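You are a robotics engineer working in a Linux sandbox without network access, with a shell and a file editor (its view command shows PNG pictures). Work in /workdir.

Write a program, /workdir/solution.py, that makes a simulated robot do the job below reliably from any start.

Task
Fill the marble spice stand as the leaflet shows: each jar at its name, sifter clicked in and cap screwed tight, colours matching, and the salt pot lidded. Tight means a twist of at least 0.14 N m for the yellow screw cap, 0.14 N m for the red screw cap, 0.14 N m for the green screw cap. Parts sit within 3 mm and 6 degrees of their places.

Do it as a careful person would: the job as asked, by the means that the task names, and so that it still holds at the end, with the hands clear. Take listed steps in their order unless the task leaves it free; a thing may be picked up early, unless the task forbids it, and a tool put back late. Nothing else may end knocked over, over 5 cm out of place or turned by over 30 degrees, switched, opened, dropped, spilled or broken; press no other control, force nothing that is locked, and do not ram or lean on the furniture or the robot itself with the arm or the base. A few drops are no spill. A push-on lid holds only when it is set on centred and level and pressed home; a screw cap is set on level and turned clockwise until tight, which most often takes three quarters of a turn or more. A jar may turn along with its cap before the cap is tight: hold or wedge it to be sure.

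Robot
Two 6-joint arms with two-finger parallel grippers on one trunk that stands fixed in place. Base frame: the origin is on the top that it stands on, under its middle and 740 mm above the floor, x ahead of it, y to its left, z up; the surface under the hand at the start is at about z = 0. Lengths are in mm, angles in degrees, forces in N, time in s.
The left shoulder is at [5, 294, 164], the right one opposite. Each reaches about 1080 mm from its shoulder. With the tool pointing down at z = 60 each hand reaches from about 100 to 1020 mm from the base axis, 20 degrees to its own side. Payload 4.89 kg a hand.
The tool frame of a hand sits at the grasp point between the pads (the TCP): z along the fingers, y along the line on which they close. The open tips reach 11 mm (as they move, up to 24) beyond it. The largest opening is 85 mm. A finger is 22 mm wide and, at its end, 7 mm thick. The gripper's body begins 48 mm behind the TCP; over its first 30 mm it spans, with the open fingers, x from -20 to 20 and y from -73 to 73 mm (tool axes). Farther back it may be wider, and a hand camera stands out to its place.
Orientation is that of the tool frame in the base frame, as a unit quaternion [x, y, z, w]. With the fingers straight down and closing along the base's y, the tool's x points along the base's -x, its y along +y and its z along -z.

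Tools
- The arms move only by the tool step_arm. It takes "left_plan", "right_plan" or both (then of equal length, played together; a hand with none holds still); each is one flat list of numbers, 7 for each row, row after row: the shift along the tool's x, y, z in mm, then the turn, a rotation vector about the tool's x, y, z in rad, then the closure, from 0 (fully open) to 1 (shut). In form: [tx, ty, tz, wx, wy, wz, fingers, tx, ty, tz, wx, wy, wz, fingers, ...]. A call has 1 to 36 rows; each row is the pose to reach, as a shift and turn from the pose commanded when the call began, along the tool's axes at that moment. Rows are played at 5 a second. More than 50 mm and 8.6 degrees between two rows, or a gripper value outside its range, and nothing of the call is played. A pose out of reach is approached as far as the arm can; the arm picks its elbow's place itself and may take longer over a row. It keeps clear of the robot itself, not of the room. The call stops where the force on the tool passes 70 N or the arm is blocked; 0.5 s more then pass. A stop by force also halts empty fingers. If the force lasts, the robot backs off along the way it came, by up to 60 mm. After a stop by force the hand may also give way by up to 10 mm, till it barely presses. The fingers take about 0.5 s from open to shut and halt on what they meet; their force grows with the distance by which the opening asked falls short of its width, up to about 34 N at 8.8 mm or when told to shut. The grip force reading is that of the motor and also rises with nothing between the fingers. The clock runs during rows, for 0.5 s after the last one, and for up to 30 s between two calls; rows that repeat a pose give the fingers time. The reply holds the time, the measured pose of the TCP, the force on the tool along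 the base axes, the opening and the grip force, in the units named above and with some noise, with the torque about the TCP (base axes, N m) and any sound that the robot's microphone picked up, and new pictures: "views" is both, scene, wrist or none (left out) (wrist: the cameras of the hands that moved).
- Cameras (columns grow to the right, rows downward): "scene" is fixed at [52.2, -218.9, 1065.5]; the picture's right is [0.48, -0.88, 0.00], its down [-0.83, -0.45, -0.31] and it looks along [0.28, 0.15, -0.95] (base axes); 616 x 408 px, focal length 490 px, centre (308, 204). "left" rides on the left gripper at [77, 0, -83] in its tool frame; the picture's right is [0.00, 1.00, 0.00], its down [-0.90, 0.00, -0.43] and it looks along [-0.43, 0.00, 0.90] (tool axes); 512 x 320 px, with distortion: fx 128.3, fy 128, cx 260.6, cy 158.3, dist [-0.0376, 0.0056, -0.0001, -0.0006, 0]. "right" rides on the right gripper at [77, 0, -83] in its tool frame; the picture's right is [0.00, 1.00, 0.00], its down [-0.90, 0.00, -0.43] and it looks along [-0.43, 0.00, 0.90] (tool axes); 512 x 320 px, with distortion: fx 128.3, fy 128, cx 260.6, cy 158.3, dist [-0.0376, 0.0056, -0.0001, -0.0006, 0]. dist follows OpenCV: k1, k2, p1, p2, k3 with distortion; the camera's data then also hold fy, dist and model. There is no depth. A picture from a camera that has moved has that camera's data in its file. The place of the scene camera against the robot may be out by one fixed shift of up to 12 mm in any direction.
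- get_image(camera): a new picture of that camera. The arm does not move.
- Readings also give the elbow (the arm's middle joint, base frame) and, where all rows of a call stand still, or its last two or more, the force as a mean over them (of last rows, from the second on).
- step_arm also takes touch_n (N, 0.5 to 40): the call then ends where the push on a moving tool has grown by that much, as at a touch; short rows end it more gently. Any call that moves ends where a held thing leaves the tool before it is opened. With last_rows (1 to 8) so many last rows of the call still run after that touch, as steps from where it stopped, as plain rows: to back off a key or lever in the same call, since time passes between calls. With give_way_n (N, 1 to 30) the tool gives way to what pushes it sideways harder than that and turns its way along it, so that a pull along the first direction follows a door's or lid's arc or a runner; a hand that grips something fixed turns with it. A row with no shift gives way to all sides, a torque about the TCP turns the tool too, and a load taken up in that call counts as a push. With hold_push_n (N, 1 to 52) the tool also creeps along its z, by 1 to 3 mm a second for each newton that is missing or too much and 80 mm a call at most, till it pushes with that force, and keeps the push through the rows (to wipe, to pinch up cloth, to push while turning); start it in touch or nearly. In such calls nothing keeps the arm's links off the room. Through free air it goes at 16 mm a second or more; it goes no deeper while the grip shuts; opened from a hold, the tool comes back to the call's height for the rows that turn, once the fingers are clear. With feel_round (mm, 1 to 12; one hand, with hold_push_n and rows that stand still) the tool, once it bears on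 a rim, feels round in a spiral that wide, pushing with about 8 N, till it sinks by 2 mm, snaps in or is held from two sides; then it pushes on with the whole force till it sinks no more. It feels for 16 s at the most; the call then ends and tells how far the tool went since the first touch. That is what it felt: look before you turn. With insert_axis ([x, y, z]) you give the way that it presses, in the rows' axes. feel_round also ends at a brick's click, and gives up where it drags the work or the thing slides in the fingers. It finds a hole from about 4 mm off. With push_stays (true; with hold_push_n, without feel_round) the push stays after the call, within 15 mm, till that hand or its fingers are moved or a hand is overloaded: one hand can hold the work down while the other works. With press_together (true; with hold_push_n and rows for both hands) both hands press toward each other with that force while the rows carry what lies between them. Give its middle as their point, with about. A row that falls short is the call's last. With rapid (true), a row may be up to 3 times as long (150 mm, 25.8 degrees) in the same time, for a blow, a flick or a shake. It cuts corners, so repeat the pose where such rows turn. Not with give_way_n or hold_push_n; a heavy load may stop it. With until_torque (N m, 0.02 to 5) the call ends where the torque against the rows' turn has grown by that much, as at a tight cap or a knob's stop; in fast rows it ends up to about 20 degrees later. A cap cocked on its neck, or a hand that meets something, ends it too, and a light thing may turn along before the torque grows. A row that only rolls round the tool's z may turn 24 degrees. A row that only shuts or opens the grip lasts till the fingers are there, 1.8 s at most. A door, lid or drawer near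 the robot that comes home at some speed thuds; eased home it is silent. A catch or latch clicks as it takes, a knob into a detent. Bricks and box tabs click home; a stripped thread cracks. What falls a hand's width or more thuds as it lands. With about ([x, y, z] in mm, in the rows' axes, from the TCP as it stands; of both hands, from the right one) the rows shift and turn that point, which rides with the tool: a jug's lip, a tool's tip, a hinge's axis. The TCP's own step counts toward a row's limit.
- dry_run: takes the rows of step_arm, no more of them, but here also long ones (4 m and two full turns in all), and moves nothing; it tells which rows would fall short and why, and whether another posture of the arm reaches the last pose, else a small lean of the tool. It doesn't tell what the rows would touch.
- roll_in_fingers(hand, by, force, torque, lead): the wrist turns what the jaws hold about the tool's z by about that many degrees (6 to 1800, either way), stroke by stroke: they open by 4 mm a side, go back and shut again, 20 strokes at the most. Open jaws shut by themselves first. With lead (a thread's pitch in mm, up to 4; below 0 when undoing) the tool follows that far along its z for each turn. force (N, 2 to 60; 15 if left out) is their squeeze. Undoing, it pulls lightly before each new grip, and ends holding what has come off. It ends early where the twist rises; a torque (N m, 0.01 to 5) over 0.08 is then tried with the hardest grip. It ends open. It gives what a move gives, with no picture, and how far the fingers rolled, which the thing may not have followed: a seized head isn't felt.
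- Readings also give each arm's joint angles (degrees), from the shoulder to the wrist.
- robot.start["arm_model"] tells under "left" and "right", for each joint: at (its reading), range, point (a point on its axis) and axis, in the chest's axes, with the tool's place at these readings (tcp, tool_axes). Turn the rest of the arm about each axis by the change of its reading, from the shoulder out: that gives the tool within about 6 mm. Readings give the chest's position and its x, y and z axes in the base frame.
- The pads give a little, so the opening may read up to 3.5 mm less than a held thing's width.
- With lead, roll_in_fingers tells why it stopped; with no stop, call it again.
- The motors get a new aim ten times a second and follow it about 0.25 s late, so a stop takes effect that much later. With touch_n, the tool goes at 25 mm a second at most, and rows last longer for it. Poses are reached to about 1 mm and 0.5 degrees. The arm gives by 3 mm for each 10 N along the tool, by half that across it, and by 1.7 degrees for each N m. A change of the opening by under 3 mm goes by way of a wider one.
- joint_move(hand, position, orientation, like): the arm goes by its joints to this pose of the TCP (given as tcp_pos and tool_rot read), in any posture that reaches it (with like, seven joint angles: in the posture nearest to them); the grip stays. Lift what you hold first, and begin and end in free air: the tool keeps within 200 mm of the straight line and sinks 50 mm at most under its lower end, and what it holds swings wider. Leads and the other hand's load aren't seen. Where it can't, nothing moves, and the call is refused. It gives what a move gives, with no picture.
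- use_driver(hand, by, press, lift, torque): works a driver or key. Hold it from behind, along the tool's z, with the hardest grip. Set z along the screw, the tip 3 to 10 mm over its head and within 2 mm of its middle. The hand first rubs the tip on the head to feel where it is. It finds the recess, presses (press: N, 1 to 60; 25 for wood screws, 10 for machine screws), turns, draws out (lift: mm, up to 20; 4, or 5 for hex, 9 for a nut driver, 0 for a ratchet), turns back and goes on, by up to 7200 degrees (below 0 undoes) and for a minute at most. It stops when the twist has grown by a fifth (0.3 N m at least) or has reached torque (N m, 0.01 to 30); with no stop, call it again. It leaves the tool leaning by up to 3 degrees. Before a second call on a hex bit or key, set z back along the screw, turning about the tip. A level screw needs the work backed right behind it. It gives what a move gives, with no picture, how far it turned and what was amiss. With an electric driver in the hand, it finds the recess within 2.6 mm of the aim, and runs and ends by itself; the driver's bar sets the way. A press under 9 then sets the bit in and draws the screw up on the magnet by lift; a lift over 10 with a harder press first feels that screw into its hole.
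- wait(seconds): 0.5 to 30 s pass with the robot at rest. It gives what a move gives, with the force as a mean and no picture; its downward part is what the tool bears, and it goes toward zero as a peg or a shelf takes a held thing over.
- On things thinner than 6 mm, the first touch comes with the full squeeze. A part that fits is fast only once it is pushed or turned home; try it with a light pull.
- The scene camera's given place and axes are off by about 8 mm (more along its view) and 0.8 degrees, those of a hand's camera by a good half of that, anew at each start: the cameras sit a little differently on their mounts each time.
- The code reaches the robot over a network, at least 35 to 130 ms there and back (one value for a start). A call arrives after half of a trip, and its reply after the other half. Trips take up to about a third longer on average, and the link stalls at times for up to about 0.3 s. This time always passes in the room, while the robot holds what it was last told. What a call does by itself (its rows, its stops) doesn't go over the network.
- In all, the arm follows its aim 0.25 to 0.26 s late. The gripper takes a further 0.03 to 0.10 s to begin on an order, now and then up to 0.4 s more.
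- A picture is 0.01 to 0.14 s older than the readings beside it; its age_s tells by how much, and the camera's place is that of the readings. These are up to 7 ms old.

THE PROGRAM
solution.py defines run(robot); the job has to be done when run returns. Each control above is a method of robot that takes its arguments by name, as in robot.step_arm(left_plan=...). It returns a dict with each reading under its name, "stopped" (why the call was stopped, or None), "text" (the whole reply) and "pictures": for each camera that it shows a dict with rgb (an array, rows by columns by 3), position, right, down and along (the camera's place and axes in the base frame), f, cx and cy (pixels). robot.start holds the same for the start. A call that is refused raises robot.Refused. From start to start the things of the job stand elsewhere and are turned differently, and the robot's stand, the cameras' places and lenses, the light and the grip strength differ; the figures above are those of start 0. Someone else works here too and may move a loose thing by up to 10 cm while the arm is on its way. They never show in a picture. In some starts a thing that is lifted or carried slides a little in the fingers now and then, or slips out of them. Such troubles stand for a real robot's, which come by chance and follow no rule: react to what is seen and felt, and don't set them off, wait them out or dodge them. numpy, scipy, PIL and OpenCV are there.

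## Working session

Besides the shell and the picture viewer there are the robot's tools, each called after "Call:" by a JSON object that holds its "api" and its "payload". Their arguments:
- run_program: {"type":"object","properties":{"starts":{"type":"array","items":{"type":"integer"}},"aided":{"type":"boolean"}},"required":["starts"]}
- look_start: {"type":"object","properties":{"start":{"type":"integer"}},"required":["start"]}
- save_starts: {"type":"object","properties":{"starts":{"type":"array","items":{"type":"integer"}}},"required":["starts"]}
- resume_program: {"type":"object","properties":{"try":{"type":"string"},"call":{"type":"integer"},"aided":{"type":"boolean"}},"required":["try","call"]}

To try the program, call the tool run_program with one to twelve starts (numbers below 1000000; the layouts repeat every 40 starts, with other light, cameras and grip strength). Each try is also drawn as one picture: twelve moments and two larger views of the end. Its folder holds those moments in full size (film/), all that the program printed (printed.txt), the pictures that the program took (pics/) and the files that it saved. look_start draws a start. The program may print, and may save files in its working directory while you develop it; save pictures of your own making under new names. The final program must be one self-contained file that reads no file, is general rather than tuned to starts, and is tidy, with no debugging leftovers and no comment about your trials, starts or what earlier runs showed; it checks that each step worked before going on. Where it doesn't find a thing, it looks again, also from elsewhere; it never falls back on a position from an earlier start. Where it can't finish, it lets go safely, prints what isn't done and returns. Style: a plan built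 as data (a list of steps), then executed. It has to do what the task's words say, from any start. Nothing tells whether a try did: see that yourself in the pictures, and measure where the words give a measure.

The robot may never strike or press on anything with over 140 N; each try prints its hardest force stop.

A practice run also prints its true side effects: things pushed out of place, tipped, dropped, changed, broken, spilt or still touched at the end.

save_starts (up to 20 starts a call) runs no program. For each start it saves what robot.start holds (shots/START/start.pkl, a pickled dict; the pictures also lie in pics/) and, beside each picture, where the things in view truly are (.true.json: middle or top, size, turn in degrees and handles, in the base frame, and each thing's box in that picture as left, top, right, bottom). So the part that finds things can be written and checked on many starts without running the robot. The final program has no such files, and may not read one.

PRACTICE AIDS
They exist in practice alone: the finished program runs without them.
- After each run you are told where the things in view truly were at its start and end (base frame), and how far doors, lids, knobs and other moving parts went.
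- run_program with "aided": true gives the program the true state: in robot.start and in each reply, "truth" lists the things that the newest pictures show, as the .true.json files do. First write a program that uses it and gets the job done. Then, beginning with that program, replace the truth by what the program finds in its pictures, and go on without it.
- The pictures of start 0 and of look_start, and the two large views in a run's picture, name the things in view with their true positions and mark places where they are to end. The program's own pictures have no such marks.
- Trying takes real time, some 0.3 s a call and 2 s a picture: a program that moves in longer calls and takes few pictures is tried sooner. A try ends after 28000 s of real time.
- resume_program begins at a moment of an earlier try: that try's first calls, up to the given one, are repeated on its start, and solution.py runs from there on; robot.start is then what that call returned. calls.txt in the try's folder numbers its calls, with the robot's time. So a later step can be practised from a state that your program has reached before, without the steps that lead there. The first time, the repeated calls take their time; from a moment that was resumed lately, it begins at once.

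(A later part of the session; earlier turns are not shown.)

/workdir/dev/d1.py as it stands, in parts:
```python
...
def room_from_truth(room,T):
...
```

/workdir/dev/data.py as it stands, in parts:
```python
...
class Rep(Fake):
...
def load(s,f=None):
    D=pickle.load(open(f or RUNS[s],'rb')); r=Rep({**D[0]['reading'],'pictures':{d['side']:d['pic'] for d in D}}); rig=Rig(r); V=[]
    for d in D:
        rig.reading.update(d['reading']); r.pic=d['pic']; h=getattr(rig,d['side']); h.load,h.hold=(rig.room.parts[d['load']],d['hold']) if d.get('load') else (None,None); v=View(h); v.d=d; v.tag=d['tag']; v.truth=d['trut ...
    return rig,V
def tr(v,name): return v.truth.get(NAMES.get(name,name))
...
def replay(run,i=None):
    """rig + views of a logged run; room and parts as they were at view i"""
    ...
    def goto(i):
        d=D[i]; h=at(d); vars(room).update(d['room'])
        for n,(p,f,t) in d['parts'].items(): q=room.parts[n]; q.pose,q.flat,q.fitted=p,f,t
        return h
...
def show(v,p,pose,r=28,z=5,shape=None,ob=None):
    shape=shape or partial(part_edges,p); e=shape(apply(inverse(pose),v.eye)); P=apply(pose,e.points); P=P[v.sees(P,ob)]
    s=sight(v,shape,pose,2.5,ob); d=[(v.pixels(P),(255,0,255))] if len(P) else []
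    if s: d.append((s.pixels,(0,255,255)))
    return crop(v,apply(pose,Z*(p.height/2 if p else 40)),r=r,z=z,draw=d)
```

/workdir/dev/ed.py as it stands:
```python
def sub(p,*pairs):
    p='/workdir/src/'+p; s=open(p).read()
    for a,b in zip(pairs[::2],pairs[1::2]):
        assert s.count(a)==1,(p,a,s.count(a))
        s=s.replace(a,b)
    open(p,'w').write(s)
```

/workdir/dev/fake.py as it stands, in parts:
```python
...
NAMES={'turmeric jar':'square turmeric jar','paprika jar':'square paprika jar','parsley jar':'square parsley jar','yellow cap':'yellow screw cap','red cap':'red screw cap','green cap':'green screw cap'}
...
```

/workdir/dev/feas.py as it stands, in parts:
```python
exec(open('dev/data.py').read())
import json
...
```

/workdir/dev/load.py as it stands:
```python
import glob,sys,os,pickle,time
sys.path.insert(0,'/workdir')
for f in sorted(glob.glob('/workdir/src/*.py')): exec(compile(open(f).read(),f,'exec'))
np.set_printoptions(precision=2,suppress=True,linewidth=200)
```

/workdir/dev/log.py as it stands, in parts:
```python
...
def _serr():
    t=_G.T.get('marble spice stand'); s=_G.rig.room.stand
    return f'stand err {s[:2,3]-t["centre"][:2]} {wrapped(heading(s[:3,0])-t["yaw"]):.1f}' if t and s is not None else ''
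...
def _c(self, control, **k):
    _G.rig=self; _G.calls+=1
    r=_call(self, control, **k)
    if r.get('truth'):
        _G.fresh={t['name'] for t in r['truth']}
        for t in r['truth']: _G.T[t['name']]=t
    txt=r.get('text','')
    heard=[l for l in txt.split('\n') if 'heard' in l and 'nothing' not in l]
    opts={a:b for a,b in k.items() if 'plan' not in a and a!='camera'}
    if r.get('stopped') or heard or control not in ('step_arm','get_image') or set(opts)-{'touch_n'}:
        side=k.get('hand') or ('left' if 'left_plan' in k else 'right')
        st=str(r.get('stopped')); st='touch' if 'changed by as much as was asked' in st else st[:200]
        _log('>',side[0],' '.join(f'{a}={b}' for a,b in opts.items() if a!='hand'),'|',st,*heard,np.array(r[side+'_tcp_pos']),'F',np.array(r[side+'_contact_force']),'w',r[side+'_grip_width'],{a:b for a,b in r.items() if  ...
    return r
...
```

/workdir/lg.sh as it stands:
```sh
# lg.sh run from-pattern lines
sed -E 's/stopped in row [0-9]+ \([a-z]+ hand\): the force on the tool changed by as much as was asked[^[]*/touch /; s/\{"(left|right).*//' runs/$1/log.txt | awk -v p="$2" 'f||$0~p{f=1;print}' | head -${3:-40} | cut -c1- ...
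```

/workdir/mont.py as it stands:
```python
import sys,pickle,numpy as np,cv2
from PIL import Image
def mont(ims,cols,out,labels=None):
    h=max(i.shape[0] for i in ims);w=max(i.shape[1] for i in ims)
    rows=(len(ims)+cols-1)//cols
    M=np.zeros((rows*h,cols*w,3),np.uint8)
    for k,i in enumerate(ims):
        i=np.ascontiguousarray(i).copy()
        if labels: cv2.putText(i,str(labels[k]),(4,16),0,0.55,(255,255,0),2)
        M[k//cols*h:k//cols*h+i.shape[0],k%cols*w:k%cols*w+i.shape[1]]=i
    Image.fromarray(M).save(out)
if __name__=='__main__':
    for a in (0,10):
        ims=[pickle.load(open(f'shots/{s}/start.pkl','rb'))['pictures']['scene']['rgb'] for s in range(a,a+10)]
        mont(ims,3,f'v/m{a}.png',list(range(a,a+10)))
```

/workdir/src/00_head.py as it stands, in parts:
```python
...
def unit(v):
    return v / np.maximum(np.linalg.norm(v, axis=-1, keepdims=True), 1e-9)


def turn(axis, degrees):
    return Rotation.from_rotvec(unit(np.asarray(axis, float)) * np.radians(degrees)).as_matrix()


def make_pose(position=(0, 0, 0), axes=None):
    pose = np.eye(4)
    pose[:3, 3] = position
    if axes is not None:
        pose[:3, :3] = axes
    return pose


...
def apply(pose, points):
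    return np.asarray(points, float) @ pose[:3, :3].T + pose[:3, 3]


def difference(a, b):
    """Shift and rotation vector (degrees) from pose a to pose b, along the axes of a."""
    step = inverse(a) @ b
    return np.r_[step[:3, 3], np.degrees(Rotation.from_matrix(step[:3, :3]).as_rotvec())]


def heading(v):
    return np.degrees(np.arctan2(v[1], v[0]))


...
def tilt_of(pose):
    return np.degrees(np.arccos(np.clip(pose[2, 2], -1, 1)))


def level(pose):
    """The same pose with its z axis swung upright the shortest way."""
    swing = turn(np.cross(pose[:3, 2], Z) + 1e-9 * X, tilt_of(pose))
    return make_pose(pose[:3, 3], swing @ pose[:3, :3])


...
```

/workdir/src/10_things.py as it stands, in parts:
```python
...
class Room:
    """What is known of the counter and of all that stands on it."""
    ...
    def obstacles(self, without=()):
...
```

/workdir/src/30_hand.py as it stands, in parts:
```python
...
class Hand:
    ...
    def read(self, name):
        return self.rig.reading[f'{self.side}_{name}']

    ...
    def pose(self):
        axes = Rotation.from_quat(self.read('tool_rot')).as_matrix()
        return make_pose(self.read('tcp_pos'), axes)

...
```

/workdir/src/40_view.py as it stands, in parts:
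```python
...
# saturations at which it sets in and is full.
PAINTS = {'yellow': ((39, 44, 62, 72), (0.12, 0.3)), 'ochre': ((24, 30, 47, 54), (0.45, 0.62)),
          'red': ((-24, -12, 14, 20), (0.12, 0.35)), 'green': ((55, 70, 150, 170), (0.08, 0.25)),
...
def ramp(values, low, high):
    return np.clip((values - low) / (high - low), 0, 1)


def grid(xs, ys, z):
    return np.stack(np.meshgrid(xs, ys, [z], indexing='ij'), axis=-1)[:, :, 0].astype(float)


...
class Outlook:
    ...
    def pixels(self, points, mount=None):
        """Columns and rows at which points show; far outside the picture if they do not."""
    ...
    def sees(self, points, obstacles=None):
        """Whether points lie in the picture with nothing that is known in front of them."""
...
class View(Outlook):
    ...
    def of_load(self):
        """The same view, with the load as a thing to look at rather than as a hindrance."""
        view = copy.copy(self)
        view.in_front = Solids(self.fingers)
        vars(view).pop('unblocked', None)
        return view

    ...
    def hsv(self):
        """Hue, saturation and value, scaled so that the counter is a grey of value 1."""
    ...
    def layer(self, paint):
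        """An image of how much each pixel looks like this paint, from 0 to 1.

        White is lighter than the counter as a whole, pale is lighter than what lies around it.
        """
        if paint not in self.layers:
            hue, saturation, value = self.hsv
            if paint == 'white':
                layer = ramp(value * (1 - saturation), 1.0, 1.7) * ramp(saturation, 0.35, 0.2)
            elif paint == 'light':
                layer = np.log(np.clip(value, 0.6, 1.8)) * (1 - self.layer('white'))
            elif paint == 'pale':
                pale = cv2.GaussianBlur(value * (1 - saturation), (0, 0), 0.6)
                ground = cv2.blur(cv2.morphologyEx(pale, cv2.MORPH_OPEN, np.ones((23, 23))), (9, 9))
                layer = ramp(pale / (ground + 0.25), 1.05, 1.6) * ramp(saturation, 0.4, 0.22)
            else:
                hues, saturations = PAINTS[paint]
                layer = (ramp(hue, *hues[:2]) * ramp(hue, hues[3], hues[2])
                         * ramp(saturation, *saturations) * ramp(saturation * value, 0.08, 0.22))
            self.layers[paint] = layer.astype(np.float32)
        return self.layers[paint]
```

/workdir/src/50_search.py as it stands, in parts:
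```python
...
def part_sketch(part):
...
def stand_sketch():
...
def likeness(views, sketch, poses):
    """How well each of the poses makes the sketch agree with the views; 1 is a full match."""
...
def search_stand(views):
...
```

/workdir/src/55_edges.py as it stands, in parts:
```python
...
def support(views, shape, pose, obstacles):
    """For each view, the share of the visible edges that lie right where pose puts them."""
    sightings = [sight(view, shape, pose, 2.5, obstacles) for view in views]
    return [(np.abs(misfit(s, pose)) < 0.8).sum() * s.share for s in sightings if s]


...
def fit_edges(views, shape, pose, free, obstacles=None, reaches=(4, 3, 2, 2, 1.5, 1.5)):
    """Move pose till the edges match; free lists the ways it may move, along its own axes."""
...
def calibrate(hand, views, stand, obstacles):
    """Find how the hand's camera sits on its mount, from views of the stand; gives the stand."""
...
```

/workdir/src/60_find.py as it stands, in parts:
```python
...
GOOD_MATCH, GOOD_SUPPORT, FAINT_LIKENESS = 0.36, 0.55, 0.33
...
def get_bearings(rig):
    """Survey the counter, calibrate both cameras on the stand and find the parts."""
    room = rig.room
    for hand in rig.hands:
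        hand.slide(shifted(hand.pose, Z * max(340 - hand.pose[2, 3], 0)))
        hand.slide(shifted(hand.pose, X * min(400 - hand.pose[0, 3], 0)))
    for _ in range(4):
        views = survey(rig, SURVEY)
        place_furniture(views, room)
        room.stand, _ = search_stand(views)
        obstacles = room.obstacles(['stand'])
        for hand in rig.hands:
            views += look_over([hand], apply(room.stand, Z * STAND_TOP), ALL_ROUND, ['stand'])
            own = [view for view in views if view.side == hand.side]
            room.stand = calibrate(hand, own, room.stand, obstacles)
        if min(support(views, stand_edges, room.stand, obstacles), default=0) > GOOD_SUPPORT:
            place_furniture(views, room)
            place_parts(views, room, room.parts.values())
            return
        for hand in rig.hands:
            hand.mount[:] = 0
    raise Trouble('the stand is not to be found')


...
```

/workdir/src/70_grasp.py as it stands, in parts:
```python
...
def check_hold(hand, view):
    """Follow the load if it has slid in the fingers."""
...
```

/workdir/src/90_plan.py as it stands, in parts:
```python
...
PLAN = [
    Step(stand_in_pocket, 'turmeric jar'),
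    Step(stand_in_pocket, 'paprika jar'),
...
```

View /workdir/v/a.png

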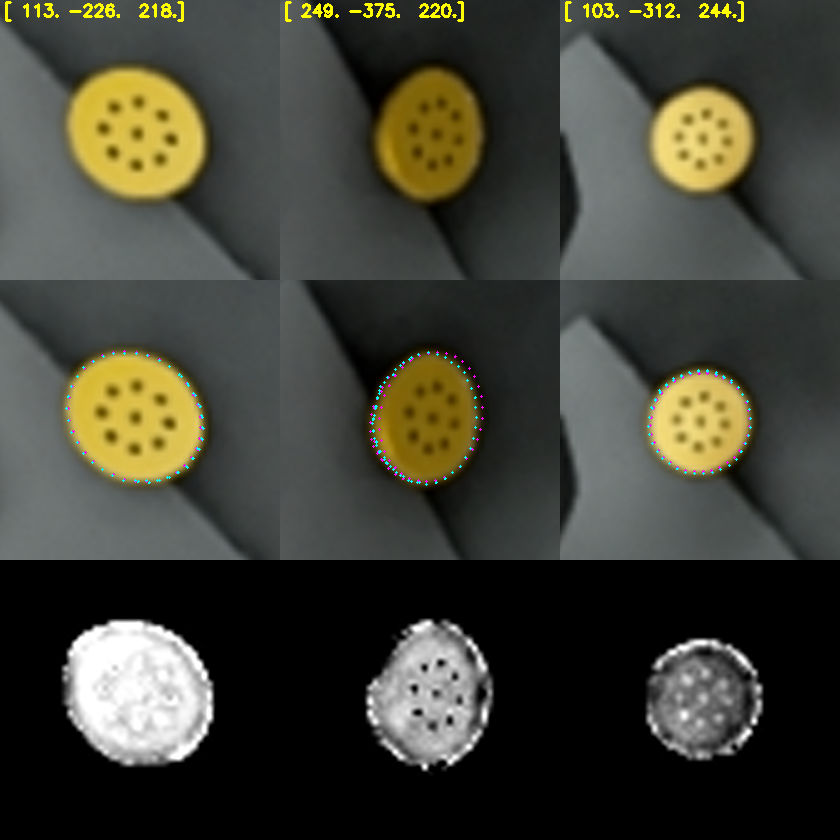

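```bash
cd /workdir && cat > /tmp/m.py <<'EOF'
exec(open('dev/data.py').read())
import collections
S=collections.defaultdict(list)
for run in sorted(os.path.basename(os.path.dirname(f)) for f in glob.glob('runs/01[56]*/data.pkl')):
    rig,V=replay(run); room=rig.room
    for i,v in enumerate(V):
        if not v.tag.endswith('inspect'): continue
        rig.goto(i); r=Room(); room_from_truth(r,v.truth); r.left_wall=900
        for n,p in r.parts.items():
            if p.pose is None or tilt_of(p.pose)>30 or room.parts[n].fitted or np.linalg.norm(p.middle-v.eye)>330: continue
            ob=r.obstacles([p]); pt=part_sketch(p).patches[-1]; pose=level(p.pose); pose[:3,3]+=p.middle-apply(pose,Z*p.height/2)
            P=apply(pose,pt.points); f=(unit(v.eye-P)*(pt.normals@pose[:3,:3].T)).sum(1)>.35; P=P[f]; P=P[v.sees(P,ob)]
            if len(P)<6: continue
            u=v.pixels(P).round().astype(int); S[p.paint+' '+p.kind.name].append([np.median(x[u[:,1],u[:,0]]) for x in v.hsv]+[v.layer(p.paint)[u[:,1],u[:,0]].mean(),int(run.split('start')[1])])
        for side,b in room.boards.items():
            if side=='left':
                P=apply(b,grid(range(-80,81,20),range(-70,71,20),8).reshape(-1,3)); P=P[v.sees(P,r.obstacles())]
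                if len(P)>20:
                    u=v.pixels(P).round().astype(int); S['board'].append([np.median(x[u[:,1],u[:,0]]) for x in v.hsv]+[v.layer('yellow')[u[:,1],u[:,0]].mean(),0])
for k in sorted(S):
    a=np.array(S[k]); q=np.percentile(a[:,:4],[0,3,50,97,100],axis=0).T
    print(f'{k:14}{len(a):4} H',q[0].round(),'S',q[1],'V',q[2],'L',q[3][:3])
EOF
python3 /tmp/m.py
```

```text
blue pot       174 H [ 36. 215. 218. 222. 224.] S [0.11 0.25 0.4  0.76 0.87] V [0.25 0.46 1.08 1.82 2.23] L [0.08 0.39 0.82]
board          315 H [36. 37. 38. 39. 41.] S [0.23 0.32 0.39 0.43 0.46] V [0.85 1.19 1.66 2.19 3.4 ] L [0.   0.   0.01]
brown lid      215 H [24. 25. 28. 30. 31.] S [0.22 0.3  0.49 0.55 0.63] V [1.08 1.27 1.67 2.26 2.54] L [0.57 0.89 1.  ]
green cap      347 H [116. 118. 120. 126. 133.] S [0.17 0.32 0.49 0.57 0.6 ] V [0.73 1.38 1.8  2.29 2.51] L [0.56 0.83 1.  ]
green jar       60 H [43. 49. 63. 73. 77.] S [0.08 0.12 0.25 0.4  0.43] V [0.55 0.69 0.9  1.21 1.32] L [0.07 0.19 0.43]
green sifter   225 H [116. 118. 120. 123. 124.] S [0.33 0.4  0.51 0.57 0.59] V [1.03 1.25 1.88 2.2  2.3 ] L [0.81 1.   1.  ]
ochre jar       33 H [27. 27. 33. 36. 36.] S [0.35 0.38 0.57 0.75 0.76] V [1.08 1.09 1.52 2.26 2.29] L [0.36 0.37 0.59]
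red cap        256 H [-4. -2.  3.  4.  5.] S [0.18 0.32 0.67 0.77 0.8 ] V [0.57 1.66 2.11 2.67 3.08] L [0.46 0.7  1.  ]
red jar         54 H [ 6.  9. 12. 15. 15.] S [0.28 0.3  0.54 0.66 0.67] V [0.68 0.93 1.21 1.97 2.05] L [0.54 0.58 0.79]
red sifter     218 H [-2.  1.  2.  4.  4.] S [0.29 0.53 0.67 0.73 0.77] V [1.6  1.72 2.35 2.59 2.7 ] L [0.75 1.   1.  ]
yellow cap     183 H [43. 44. 47. 58. 64.] S [0.13 0.33 0.74 0.88 0.93] V [1.44 1.84 2.52 3.06 3.27] L [0.33 0.65 0.96]
yellow sifter  171 H [40. 41. 44. 56. 61.] S [0.38 0.5  0.69 0.87 0.92] V [1.57 1.62 2.56 3.08 3.5 ] L [0.3  0.34 0.92]
```

```bash
cd /workdir && python3 - <<'EOF'
exec(open('dev/ed.py').read())
sub('40_view.py',"'yellow': ((39, 44, 62, 72)","'yellow': ((38, 42, 62, 72)")
EOF
grep -h "inspect" runs/01[56]*/log.txt | grep -v "tilt 0.0/0" | awk '{$1="";$2="";print}' | sort | uniq | cut -c1-120 | head -50
cat > /tmp/m.py <<'EOF'
exec(open('dev/data.py').read())
rig,V=replay('016_start1',42); room=rig.room; p=room.parts['yellow sifter']; ob=room.obstacles([p])
c=np.array(tr(V[42],p.name)['centre']); ims=[];labs=[]
W=V[40:43]; sh=partial(part_edges,p)
for yaw in range(0,360,30):
    R=turn(Z,yaw)@turn(Y,26); P=fit_edges(W,sh,make_pose(c-R[:,2]*5,R),range(6),ob)
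    print(yaw,apply(P,Z*5)-c,round(tilt_of(P),1),round(heading(P[:3,2])),np.array(support(W,sh,P,ob)),likeness(W,part_sketch(p),P[None]))
EOF
python3 /tmp/m.py
```

```text
  inspect v114 True [452.7 64. 74.8] flat False err [-0.3 -0. -0.2] tilt 3.6/0
  inspect v118 False [ 186.4 -294.5 10. ] flat False err [-0.6 -0.5 -0. ] tilt 21.6/26
  inspect v121 False [ 186.4 -294.5 10. ] flat False err [-0.6 -0.5 -0. ] tilt 21.6/26
  inspect v124 False [ 186.4 -294.5 10. ] flat False err [-0.6 -0.5 -0. ] tilt 21.6/26
  inspect v127 False [ 186.4 -294.5 10. ] flat False err [-0.6 -0.5 -0. ] tilt 21.6/26
  inspect v133 False [ 185.5 -294.4 9.6] flat False err [-1.5 -0.4 -0.4] tilt 14.9/26
  inspect v136 False [ 185.5 -294.4 9.6] flat False err [-1.5 -0.4 -0.4] tilt 14.9/26
  inspect v159 False [ 184.7 -294.1 11.4] flat False err [-2.3 -0.1 1.4] tilt 6.4/26
  inspect v162 False [ 184.7 -294.1 11.4] flat False err [-2.3 -0.1 1.4] tilt 6.4/26
  inspect v165 False [ 184.7 -294.1 11.4] flat False err [-2.3 -0.1 1.4] tilt 6.4/26
  inspect v168 False [ 184.7 -294.1 11.4] flat False err [-2.3 -0.1 1.4] tilt 6.4/26
  inspect v174 False [ 186. -294.3 9. ] flat False err [-1. -0.3 -1. ] tilt 14.4/26
  inspect v177 False [ 186. -294.3 9. ] flat False err [-1. -0.3 -1. ] tilt 14.4/26
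  inspect v18 True [142.5 240.2 22.9] flat False err [-0.5 0.2 0.9] tilt 90.3/90
  inspect v200 False [ 186.3 -294.5 9.9] flat False err [-0.7 -0.5 -0.1] tilt 21.7/26
  inspect v203 False [ 186.3 -294.5 9.9] flat False err [-0.7 -0.5 -0.1] tilt 21.7/26
  inspect v206 False [ 186.3 -294.5 9.9] flat False err [-0.7 -0.5 -0.1] tilt 21.7/26
  inspect v209 False [ 186.3 -294.5 9.9] flat False err [-0.7 -0.5 -0.1] tilt 21.7/26
  inspect v215 False [ 185.6 -294.3 8.8] flat False err [-1.4 -0.3 -1.2] tilt 13.5/26
  inspect v218 False [ 185.6 -294.3 8.8] flat False err [-1.4 -0.3 -1.2] tilt 13.5/26
  inspect v24 True [514.5 331.8 22.1] flat False err [0.5 0.8 0.1] tilt 90.1/90
  inspect v241 False [ 185.9 -294.4 10.6] flat False err [-1.1 -0.4 0.6] tilt 18.4/26
  inspect v244 False [ 185.9 -294.4 10.6] flat False err [-1.1 -0.4 0.6] tilt 18.4/26
  inspect v247 False [ 185.9 -294.4 10.6] flat False err [-1.1 -0.4 0.6] tilt 18.4/26
  inspect v250 False [ 185.9 -294.4 10.6] flat False err [-1.1 -0.4 0.6] tilt 18.4/26
  inspect v256 False [ 185.9 -294.7 9.4] flat False err [-1.1 -0.7 -0.6] tilt 17.6/26
  inspect v259 False [ 185.9 -294.7 9.4] flat False err [-1.1 -0.7 -0.6] tilt 17.6/26
  inspect v282 False [ 186. -294.4 10.4] flat False err [-1. -0.4 0.4] tilt 18.0/26
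  inspect v285 False [ 186. -294.4 10.4] flat False err [-1. -0.4 0.4] tilt 18.0/26
  inspect v29 True [415.4 552. 47.9] flat False err [0.4 0. 0.9] tilt 12.5/12
  inspect v29 True [477.7 362.6 26. ] flat False err [-0.3 0.6 0. ] tilt 97.5/97
  inspect v32 True [199.9 370.8 47.8] flat False err [-0.1 -0.2 0.8] tilt 11.5/12
  inspect v36 True [ 155.3 -239.6 9. ] flat False err [ 0.3 -0.6 -1. ] tilt 22.2/22
  inspect v41 True [ 188.5 -383.4 5. ] flat True err [-0.5 0.6 -1. ] tilt 0.0/2
  inspect v42 False [ 187. -302.1 6.5] flat False err [ 0. -8.1 -3.5] tilt 24.9/26
  inspect v45 False [ 187. -302.1 6.5] flat False err [ 0. -8.1 -3.5] tilt 24.9/26
  inspect v46 True [ 233.6 -357.5 9.8] flat False err [-0.4 0.5 0.8] tilt 21.2/21
  inspect v51 False [ 186.1 -294.4 9.7] flat False err [-0.9 -0.4 -0.3] tilt 21.5/26
  inspect v54 False [ 186.1 -294.4 9.7] flat False err [-0.9 -0.4 -0.3] tilt 21.5/26
  inspect v56 True [ 200.8 -164. 9. ] flat False err [-0.2 -1. -1. ] tilt 19.3/23
  inspect v56 True [ 245.6 -388.8 11.3] flat False err [-0.4 0.2 0.3] tilt 29.0/29
  inspect v66 True [ 258.3 -159.3 11.1] flat False err [-0.7 -0.3 -0.9] tilt 31.6/35
  inspect v72 True [423.9 103. 32. ] flat False err [ 0.9 -1. -0. ] tilt 12.9/14
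  inspect v76 True [ 249.2 -298.8 13.9] flat False err [ 0.2 0.2 -0.1] tilt 12.2/13
  inspect v77 False [ 185. -294.3 11.3] flat False err [-2. -0.3 1.3] tilt 7.6/26
  inspect v80 False [ 185. -294.3 11.3] flat False err [-2. -0.3 1.3] tilt 7.6/26
  inspect v83 False [ 185. -294.3 11.3] flat False err [-2. -0.3 1.3] tilt 7.6/26
  inspect v86 False [ 185. -294.3 11.3] flat False err [-2. -0.3 1.3] tilt 7.6/26
  inspect v92 False [ 186.3 -294. 9. ] flat False err [-0.7 0. -1. ] tilt 21.3/26
  inspect v92 True [ 460.5 -413. 17.6] flat False err [ 0.5 -0. -0.4] tilt 19.4/19
0 [-5.31  0.97 -0.18] 13.2 -15 [0.56 0.59 0.72] [0.41]
30 [-4.8  -1.14 -0.8 ] 14.1 44 [0.52 0.48 0.78] [0.44]
60 [-2.36 -0.68 -0.77] 9.7 110 [0.86 0.54 0.81] [0.46]
90 [-1.34 -0.28  0.19] 17.3 161 [1.   0.72 1.  ] [0.51]
120 [-0.78 -0.18  0.2 ] 23.4 172 [1.   0.82 1.  ] [0.44]
150 [-0.78 -0.16  0.3 ] 24.2 172 [1.   0.82 1.  ] [0.45]
180 [-0.78 -0.16  0.27] 23.5 172 [1.   0.84 1.  ] [0.44]
210 [-0.78 -0.16  0.22] 23.6 173 [1.   0.82 1.  ] [0.45]
240 [-1.3   0.25  0.62] 18.3 -176 [1.   0.69 1.  ] [0.48]
270 [-1.86  1.08  0.17] 14.0 -142 [0.71 0.67 0.98] [0.46]
300 [-4.52  2.75  0.53] 20.7 -69 [0.57 0.69 0.75] [0.4]
330 [-5.06  1.69 -0.08] 16.1 -42 [0.55 0.67 0.74] [0.42]
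```

```bash
cd /workdir && cat > /tmp/m.py <<'EOF'
exec(open('dev/data.py').read())
rig,V=replay('016_start1',42); room=rig.room; p=room.parts['yellow sifter']; ob=room.obstacles([p])
c=np.array(tr(V[42],p.name)['centre']); ims=[];labs=[]
W=V[40:43]; sh=partial(part_edges,p)
R=turn(Z,172)@turn(Y,26); P=fit_edges(W,sh,make_pose(c-R[:,2]*5,R),range(6),ob); sk=part_sketch(p)
for v in W:
    print(likeness([v],sk._replace(around={}),P[None]),likeness([v],sk._replace(patches=[]),P[None]))
    u=v.pixels(c).round().astype(int); print(v.rgb[u[1],u[0]+4:u[0]+20].astype(int).T); print(v.layer('yellow')[u[1],u[0]+4:u[0]+20]); print(v.hsv[2][u[1],u[0]+4:u[0]+20])
EOF
python3 /tmp/m.py
```

```text
[0.98] [-0.44]
[[210 154  96 130 212 222 222 223 212 117  49  49  53  56  62  66]
 [185 130  73 108 187 196 196 198 191 103  44  50  57  60  66  69]
 [ 76  36   0  17  84  83  81  87  99  47  21  44  54  58  64  68]]
[1.   1.   1.   1.   1.   1.   1.   1.   1.   1.   1.   0.01 0.   0.   0.   0.  ]
[2.7  1.98 1.24 1.67 2.73 2.86 2.86 2.87 2.73 1.51 0.63 0.63 0.68 0.72 0.8  0.85]
[0.95] [-0.4]
[[121 127 125 103  91 118 130 126  94  40  20  25  26  29  32  34]
 [ 95 100  97  77  65  92 104 102  78  33  19  26  28  32  35  37]
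 [  8  11  10   0   0   7  19  32  33  11  10  21  25  29  32  35]]
[1.   1.   1.   0.94 0.48 1.   1.   0.64 0.4  0.8  0.45 0.   0.   0.   0.   0.  ]
[1.64 1.73 1.7  1.4  1.24 1.6  1.77 1.71 1.28 0.54 0.27 0.34 0.35 0.4  0.44 0.47]
[0.68] [-0.5]
[[216 158 147 198 212 208 168  84  40  43  49  53  56  59  58  59]
 [191 132 121 170 183 180 146  72  37  45  53  56  60  62  61  63]
 [101  46  34  78  89  93  80  34  22  41  51  55  58  60  59  62]]
[0.76 0.91 1.   0.72 0.63 0.47 0.31 0.6  1.   0.   0.   0.   0.   0.   0.   0.  ]
[2.56 1.88 1.75 2.35 2.52 2.47 1.99 1.   0.47 0.51 0.59 0.63 0.66 0.7  0.69 0.7 ]
```

```bash
cd /workdir && python3 - <<'EOF'
exec(open('dev/ed.py').read())
sub('40_view.py','''                layer = (ramp(hue, *hues[:2]) * ramp(hue, hues[3], hues[2])
                         * ramp(saturation, *saturations) * ramp(saturation * value, 0.08, 0.22))
''','''                layer = (ramp(hue, *hues[:2]) * ramp(hue, hues[3], hues[2])
                         * ramp(saturation, *saturations))
                strength = layer * saturation * value
                fringe = 0.2 * cv2.dilate(strength, np.ones((5, 5)))
                layer = layer * ramp(strength - fringe, 0.05, 0.18)
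''')
EOF
cat > /tmp/m.py <<'EOF'
exec(open('dev/data.py').read())
rig,V=replay('016_start11',15); room=rig.room
t=tr(V[15],'marble spice stand'); S=make_pose((*t['centre'][:2],0),turn(Z,t['yaw']))
for k in range(4):
    W=V[16*k:16*k+16]
    for h in rig.hands: h.mount[:]=0
    P,sc=search_stand(W[:10]); print(difference(S,P),sc,likeness(W[:10],stand_sketch(),S[None]))
W=V[:16]; ob=room.obstacles(['stand']); P=search_stand(W[:10])[0]
for h in rig.hands: P=calibrate(h,[v for v in W if v.side==h.side],P,ob); print(h.mount,difference(S,P))
print(np.array(support(W,stand_edges,P,ob)))
mont([show(v,None,P,110,2,stand_edges,ob) for v in W[:16:2]],4,'v/a.png',['']*8)
EOF
python3 /tmp/m.py; for f in runs/01[56]*/log.txt; do head -12 $f | awk -v f=$f '/err/{s=$0; sub(/.*err \[/,"",s); sub(/\].*/,"",s); n=split(s,a," "); e=0; for(i=1;i<=n;i++) e+=a[i]^2; if(e>9) print f,$0} /None/{print f,$0}'; done
```

```text
[-6.71  1.5   0.    0.    0.   -0.51] 1.0074240315611611 [0.92]
[-6.16  1.48  0.    0.    0.   -0.37] 1.0084323361045942 [0.93]
[-6.83  1.78  0.    0.    0.   -0.69] 1.0095128587665816 [0.94]
[-6.38  1.05  0.    0.    0.   -0.4 ] 1.0115699901111093 [0.93]
[-3.21 -0.55 -4.09 -0.06 -0.01  0.33] [-0.24  0.23  0.    0.    0.   -0.41]
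[ 2.11 -1.7  13.45 -0.53  0.44 -0.47] [-0.67  0.14  0.    0.    0.   -0.38]
[1.   0.68 1.   1.   1.   0.99 0.11 0.91 0.85 0.91 0.89 0.94 0.96 0.96 0.86 0.99]
runs/016_start1/log.txt         yellow sifter: [ 184.1 -294.4   10.8] flat False err [-2.9 -0.4  0.8] tilt 7.5/26
```

View /workdir/v/a.png

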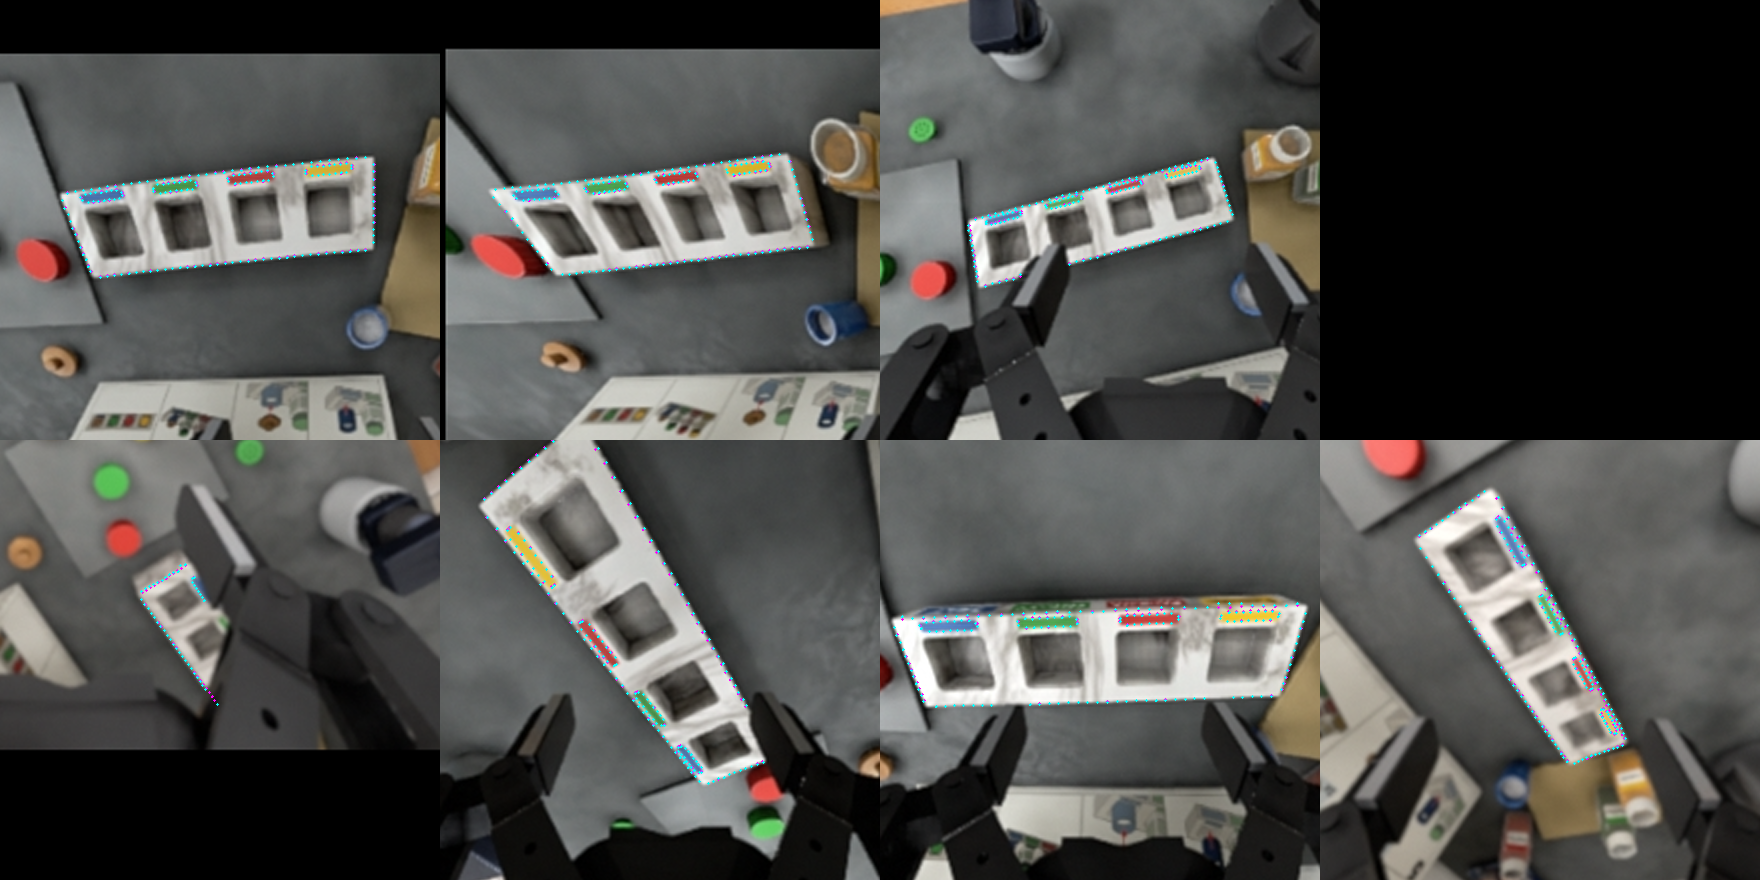

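```bash
cd /workdir && python3 - <<'EOF'
exec(open('dev/ed.py').read())
sub('60_find.py','''        if min(support(views, stand_edges, room.stand, obstacles), default=0) > GOOD_SUPPORT:
''','''        if np.percentile(support(views, stand_edges, room.stand, obstacles) or [0], 15) > GOOD_SUPPORT:
''')
EOF
grep -h check_hold runs/01[56]*/log.txt | wc -l; for f in runs/01[56]*/log.txt; do awk -v f=$f '/=====/{p=$0; sub(/.*= /,"",p)} /check_hold/{s=$0; sub(/.*err \[/,"",s); sub(/\].*/,"",s); n=split(s,a," "); e=0; for(i=1;i<=n;i++) e+=a[i]^2; if(e>2.2) print substr(f,6,11),p,$0}' $f; done | tr -s ' ' | cut -c1-150
cat > /tmp/m.py <<'EOF'
exec(open('dev/data.py').read())
rig,V=replay('016_start9',20); room=rig.room; p=room.parts['turmeric jar']; ims=[]
for i in (20,21):
    h=rig.goto(i); v=V[i].of_load(); A=v.tool@V[20].d['hold']; check_hold(h,V[i]); B=v.tool@h.hold; sh=partial(part_edges,p)
    print(support([v],sh,A,None),support([v],sh,B,None),difference(A,B))
    ims+=[show(v,p,A,70,4),show(v,p,B,70,4)]
mont(ims[:2],2,'v/a.png',['kept','fit'])
EOF
python3 /tmp/m.py
```

```text
181
015_start4/ paprika jar 186.8 #101 check_hold v27 None err [-1.9 6.9 16.2] tilt 2.0/0 dyaw 0.6
015_start4/ yellow cap 474.2 #281 check_hold v60 None err [ 0.2 0.4 -2.3] tilt 0.9/0
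015_start4/ green cap 655.3 #346 check_hold v70 None err [ 0.4 1.4 -1.9] tilt 1.3/0
016_start10 turmeric jar 124.2 #55 check_hold v20 None err [-0.5 0.9 2.1] tilt 0.5/0 dyaw -0.2
016_start10 yellow cap 484.9 #264 check_hold v63 None err [ 0.7 1.3 -1.7] tilt 2.5/0
016_start10 salt pot lid 829.6 #393 check_hold v88 None err [-1.1 -1.8 2.8] tilt 17.6/1
016_start10 salt pot lid 887.8 #410 check_hold v90 None err [ 0.2 1. -1.2] tilt 24.3/2
016_start12 red cap 628.3 #333 check_hold v78 None err [ 0.3 1.1 -2.3] tilt 1.4/1
016_start14 paprika jar 172.2 #86 check_hold v26 None err [ 1.3 -0.5 -0.6] tilt 90.1/90
016_start14 yellow sifter 357.7 #188 check_hold v48 None err [ 0.8 1.4 -3. ] tilt 7.6/0
016_start14 green sifter 535.9 #292 check_hold v68 None err [ 0.5 1.3 -2.3] tilt 6.8/0
016_start14 yellow cap 579.1 #319 check_hold v73 None err [ 0.7 1.1 -2.8] tilt 2.1/2
016_start14 red cap 690.4 #351 check_hold v78 None err [ 1.1 1.9 -3. ] tilt 1.8/0
016_start14 green cap 800.8 #383 check_hold v83 None err [ 1.1 1.3 -2.3] tilt 1.3/0
016_start5/ yellow sifter 297.4 #163 check_hold v43 None err [-0.3 -0.1 -2. ] tilt 0.1/2
016_start5/ yellow cap 534.7 #313 check_hold v73 None err [ 0.4 1. -2. ] tilt 1.3/1
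016_start5/ green cap 711.1 #369 check_hold v83 None err [ 0.4 1.3 -2.3] tilt 1.3/0
016_start5/ salt pot lid 885.1 #450 check_hold v99 None err [ 1.1 1.2 -4.1] tilt 5.1/1
016_start6/ red sifter 435.3 #253 check_hold v58 None err [-0. 0.7 -1.5] tilt 29.0/36
016_start7/ paprika jar 174.5 #84 check_hold v26 None err [ 1.2 -0.6 10.6] tilt 9.1/1 dyaw 0.2
016_start8/ green sifter 444.9 #255 check_hold v58 None err [ 0.1 1.7 -2.4] tilt 25.7/23
016_start8/ yellow cap 531.2 #310 check_hold v68 None err [-0.2 0.3 -2.2] tilt 0.7/0
016_start8/ yellow cap 575.3 #336 check_hold v73 None err [ 0.6 0.9 -2.9] tilt 1.0/0
016_start8/ red cap 687.0 #370 check_hold v78 None err [ 0.4 1.5 -2.8] tilt 1.5/1
016_start9/ turmeric jar 125.0 #58 check_hold v20 None err [ 2.5 -0.4 -5.7] tilt 4.1/1 dyaw 0.2
016_start9/ turmeric jar 139.3 #65 check_hold v21 None err [ 2.9 -0. -6.4] tilt 3.9/1 dyaw -0.1
016_start9/ turmeric jar 153.2 #72 check_hold v22 None err [ 3.2 -0.5 -6.3] tilt 3.7/0 dyaw -0.1
016_start9/ turmeric jar 166.7 #79 check_hold v23 None err [ 3.7 -0.2 -5.8] tilt 0.6/4 dyaw 0.2
[np.float64(0.4835164835164836)] [np.float64(0.7021276595744681)] [-0.04 -0.   -5.86 -0.    3.65 -0.  ]
[np.float64(0.4945054945054945)] [np.float64(0.6808510638297872)] [-0.04 -0.   -5.86 -0.    3.65 -0.  ]
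```

View /workdir/v/a.png

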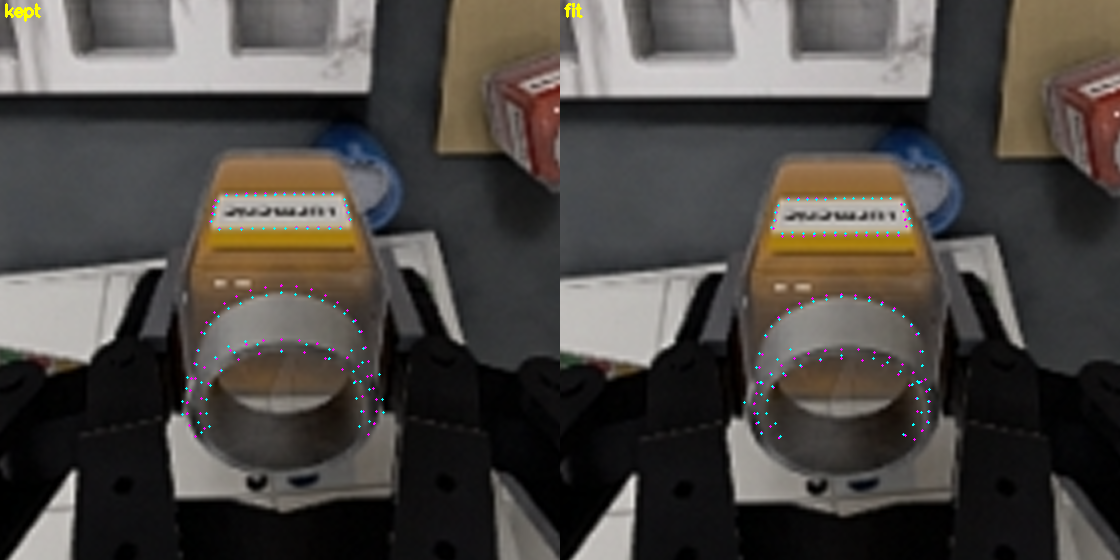

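```bash
cd /workdir && cat > /tmp/m.py <<'EOF'
exec(open('dev/data.py').read())
n=0; R=Room()
for f in sorted(glob.glob('runs/01[56]*/data.pkl')):
    D=pickle.load(open(f,'rb')); H=None
    for i,d in enumerate(D):
        if not d['load']: H=None; continue
        if H is None: H=d['hold']
        r=d['reading']; s=d['side']; T=make_pose(r[s+'_tcp_pos'],Rotation.from_quat(r[s+'_tool_rot']).as_matrix()); p=R.parts[d['load']]
        t=d['truth'][NAMES.get(p.name,p.name)]; P=T@H; e=(t['centre']-apply(P,Z*p.height/2))@T[:3,:3]; n+=1
        if np.linalg.norm(e)>1.6 or abs(t['tilt']-tilt_of(P))>2.2: print(f[5:16],i,p.name,'true-held (tool axes)',e,'tilt held/true %.1f/%d'%(tilt_of(P),t['tilt']),'lean %.0f'%(180-tilt_of(H)),r[s+'_grip_width'])
print(n)
EOF
python3 /tmp/m.py; for s in 015_start4 016_start10; do grep -B1 "left the tool" runs/$s/log.txt | cut -c1-170; done; sh lg.sh 016_start1 "== paprika jar" 16 130
```

```text
015_start4/ 27 paprika jar true-held (tool axes) [-0.46  0.25 22.5 ] tilt held/true 0.2/0 lean 0 43.8
015_start4/ 28 paprika jar true-held (tool axes) [-0.03  0.2  22.8 ] tilt held/true 0.3/1 lean 0 43.8
016_start1/ 21 turmeric jar true-held (tool axes) [0.92 0.31 3.9 ] tilt held/true 0.0/0 lean 0 44.1
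016_start10 20 turmeric jar true-held (tool axes) [ 0.44 -0.73  5.61] tilt held/true 0.4/0 lean 0 43.9
016_start10 48 red sifter true-held (tool axes) [ 0.23  0.79 -0.22] tilt held/true 21.3/24 lean 30 35.6
016_start10 53 red sifter true-held (tool axes) [ 0.83 -0.25 -1.  ] tilt held/true 0.5/3 lean 0 35.0
016_start10 58 green sifter true-held (tool axes) [-0.05  0.19 -1.2 ] tilt held/true 0.2/4 lean 0 36.0
016_start10 89 salt pot lid true-held (tool axes) [-2.28  0.13 -0.81] tilt held/true 0.5/8 lean 0 17.5
016_start10 90 salt pot lid true-held (tool axes) [-0.27  0.03 -2.3 ] tilt held/true 0.5/2 lean 0 17.5
016_start10 95 salt pot lid true-held (tool axes) [-0.36 -0.19 -1.83] tilt held/true 15.1/19 lean 0 17.3
016_start3/ 38 yellow sifter true-held (tool axes) [ 0.67 -0.41 -0.33] tilt held/true 0.1/4 lean 15 35.9
016_start5/ 99 salt pot lid true-held (tool axes) [ 1.57 -0.03 -0.61] tilt held/true 0.5/1 lean 0 17.4
016_start6/ 58 red sifter true-held (tool axes) [ 0.95 -0.02 -1.31] tilt held/true 29.0/36 lean 40 35.7
016_start6/ 68 green sifter true-held (tool axes) [ 0.24  0.1  -1.27] tilt held/true 31.6/36 lean 15 35.6
016_start7/ 26 paprika jar true-held (tool axes) [ 0.74 -0.   23.09] tilt held/true 0.4/1 lean 0 44.0
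016_start7/ 27 paprika jar true-held (tool axes) [ 1.15 -0.09 23.  ] tilt held/true 0.2/0 lean 0 44.0
016_start8/ 58 green sifter true-held (tool axes) [-0.86  0.17 -0.71] tilt held/true 19.3/23 lean 15 36.0
181
 734.0 #369     track_part v74 salt pot agreed 0.92 moved [ 0.3 -0.2  0. ] err [ 0.9 -0.8 -0.5] tilt 0.0/0
 741.5 #374     > step_arm left {} | stopped in row 6 (left hand): the held thing left the tool; the commanded pose is now the measured one [] [349.  227.5 176.4] F [0.6,
 751.8 #346   take v77 done w 43.9
 754.5 #347   > l  | stopped in row 6 (left hand): the held thing left the tool; the commanded pose is now the measured one [411.2 297.1 175. ] F [-0.7  0.7 -0.5] w 0.0 {
 172.4 #74  carry_out =========== paprika jar
 181.0 #80    inspect v25 True [433.1 356.4  52. ] flat True err [ 0.1  0.4 -0. ] tilt 0.0/0 dyaw -0.8
 181.0 #80    take left grip 44 open 68 lean 0 tooltilt 0 yaw 58
 191.1 #84      track_part v26 paprika jar agreed 0.96 moved [0.1 0.2 0. ] err [0.3 0.5 0. ] tilt 0.0/0 dyaw -0.2
 199.0 #89    take v26 done w 44.2
 209.1 #93    track_stand v27 True stand err [0.  0.3] 0.1
 209.1 #93    check_hold v27 None err [-0.9 -0.2 -0.5] tilt 0.1/0 dyaw -0.2
 219.7 #97    > l touch_n=7 | touch [311.1   7.5  77.4] F [-0.3  1.  -0.5] w 44.2 {'stopped in row 12 (left hand)': "the force on 
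 221.1 #98    release v27 [311.1   7.5  77.3]
 223.9 #101   track_stand v28 True stand err [0.1 0.1] 0.0
 223.9 #101   track_part v28 paprika jar agreed 0.97 moved [ 0.2 -0.7  0. ] err [ 0.3 -0.6 -0. ] tilt 0.0/0 dyaw 0.0
 223.9 #101 carry_out =========== parsley jar
 231.6 #107   adopt v31 yellow sifter score 0.32 [ 187.  -302.1    6.5] err [ 0.  -8.1 -3.5] tilt 24.9/26
 231.6 #107   inspect v31 True [189.2 351.4  44. ] flat True err [0.2 0.4 0. ] tilt 0.0/0 dyaw -0.2
 231.6 #107   take left grip 44 open 68 lean 30 tooltilt 30 yaw -61
 241.6 #111     track_part v32 parsley jar agreed 0.98 moved [-0.3 -0.4 -0. ] err [-0.1  0.  -0. ] tilt 0.0/0 dyaw -0.2
```

```bash
cd /workdir && sed -i "s/a.startswith(('left','right','chest'))/a.startswith(('left','right','chest','stopped'))/" dev/log.py; sh lg.sh 016_start1 "take v19" 14 330 | sed "s/{'stopped in row.*//"; sh lg.sh 016_start7 "track_stand v26" 9 330 | sed "s/{'stopped in row.*//";  grep -c hold_push runs/01[56]*/log.txt | grep -v ":0"; sh lg.sh 016_start6 "release v111" 12 130 | sed "s/{'stopped in row.*//"
```

```text
 119.8 #53    take v19 done w 44.1
 127.8 #57    track_stand v20 True stand err [0.7 0.3] -0.2
 127.8 #57    check_hold v20 None err [ 1.2 -0.6  0.1] tilt 0.3/0 dyaw -0.4
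 138.9 #62    > l touch_n=7 | touch [259.4 -45.9  80.7] F [0.4 0.1 0.9] w 44.1 
 156.1 #63    > l hold_push_n=10 feel_round=3 | None [257.9 -44.7  80.5] F [-0.2  0.4  7.8] w 44.1 {'the left tool went since the first touch': [-1.6, 1.4, 0.0]}
 159.0 #66    track_stand v21 True stand err [0.3 0.4] 0.1
 159.0 #66    check_hold v21 None err [-0.3 -0.2  0.6] tilt 0.1/0 dyaw 0.1
 168.4 #70    > l touch_n=7 | touch [258.8 -44.4  80.6] F [-1.1 -0.3  0.2] w 44.1 
 169.8 #71    release v21 [258.8 -44.4  80.6]
 172.4 #74    track_stand v22 True stand err [0.6 0.6] 0.1
 172.4 #74    track_part v22 turmeric jar agreed 0.93 moved [ 1.  -0.4  0. ] err [ 0.7 -0.1 -0. ] tilt 0.0/0 dyaw -0.9
 172.4 #74  carry_out =========== paprika jar
 181.0 #80    inspect v25 True [433.1 356.4  52. ] flat True err [ 0.1  0.4 -0. ] tilt 0.0/0 dyaw -0.8
 181.0 #80    take left grip 44 open 68 lean 0 tooltilt 0 yaw 58
 174.5 #84    track_stand v26 True stand err [-0.1 -0.7] 0.0
 174.5 #84    check_hold v26 None err [ 1.2 -0.6 10.6] tilt 9.1/1 dyaw 0.2
 180.9 #86    > l touch_n=5.0 | touch [180.6 169.3 122.9] F [ 0.5  0.3 -0.5] w 44.0 
 183.6 #89    track_stand v27 True stand err [-0.2 -0.4] 0.0
 183.6 #89    check_hold v27 None err [0.1 0.  1.1] tilt 0.2/0 dyaw 0.2
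 194.0 #93    > l touch_n=7 | touch [180.3 171.5 100.1] F [0.1 0.1 0.1] w 44.0 
 195.4 #94    release v27 [180.3 171.4 100.1]
 197.9 #97    track_stand v28 True stand err [-0.2 -0.2] 0.1
 197.9 #97    track_part v28 paprika jar agreed 0.97 moved [ 0.8 -0.7  0. ] err [-0.1 -0.6 -0. ] tilt 0.0/0 dyaw 0.1
runs/015_start4/log.txt:1
runs/016_start1/log.txt:1
runs/016_start10/log.txt:3
runs/016_start12/log.txt:1
runs/016_start14/log.txt:2
runs/016_start8/log.txt:2
runs/016_start9/log.txt:1
 980.3 #527   release v111 [453.   63.7 101.5]
 988.5 #532   TROUBLE in press : the right arm was held up: None
1000.3 #540   inspect v114 True [452.7  64.   74.8] flat False err [-0.3 -0.  -0.2] tilt 3.6/0
1000.3 #540   take left grip 18 open 30 lean 0 tooltilt 0 yaw -34
1005.1 #544     track_part v115 salt pot lid agreed 0.89 moved [1.4 0.1 0. ] err [-0.3  0.4  0. ] tilt 0.0/0
1011.1 #549   take v115 done w 17.4
1012.4 #550   release v115 [451.6  64.2 101.3]
1019.2 #554   > l touch_n=30 | touch [450.8  64.8 112.8] F [ 0.  -0.8  1.1] w 0.1 
1020.4 #555   press v115 -0.26353203064333286
1026.9 #558 END cpu 135 views 116
```

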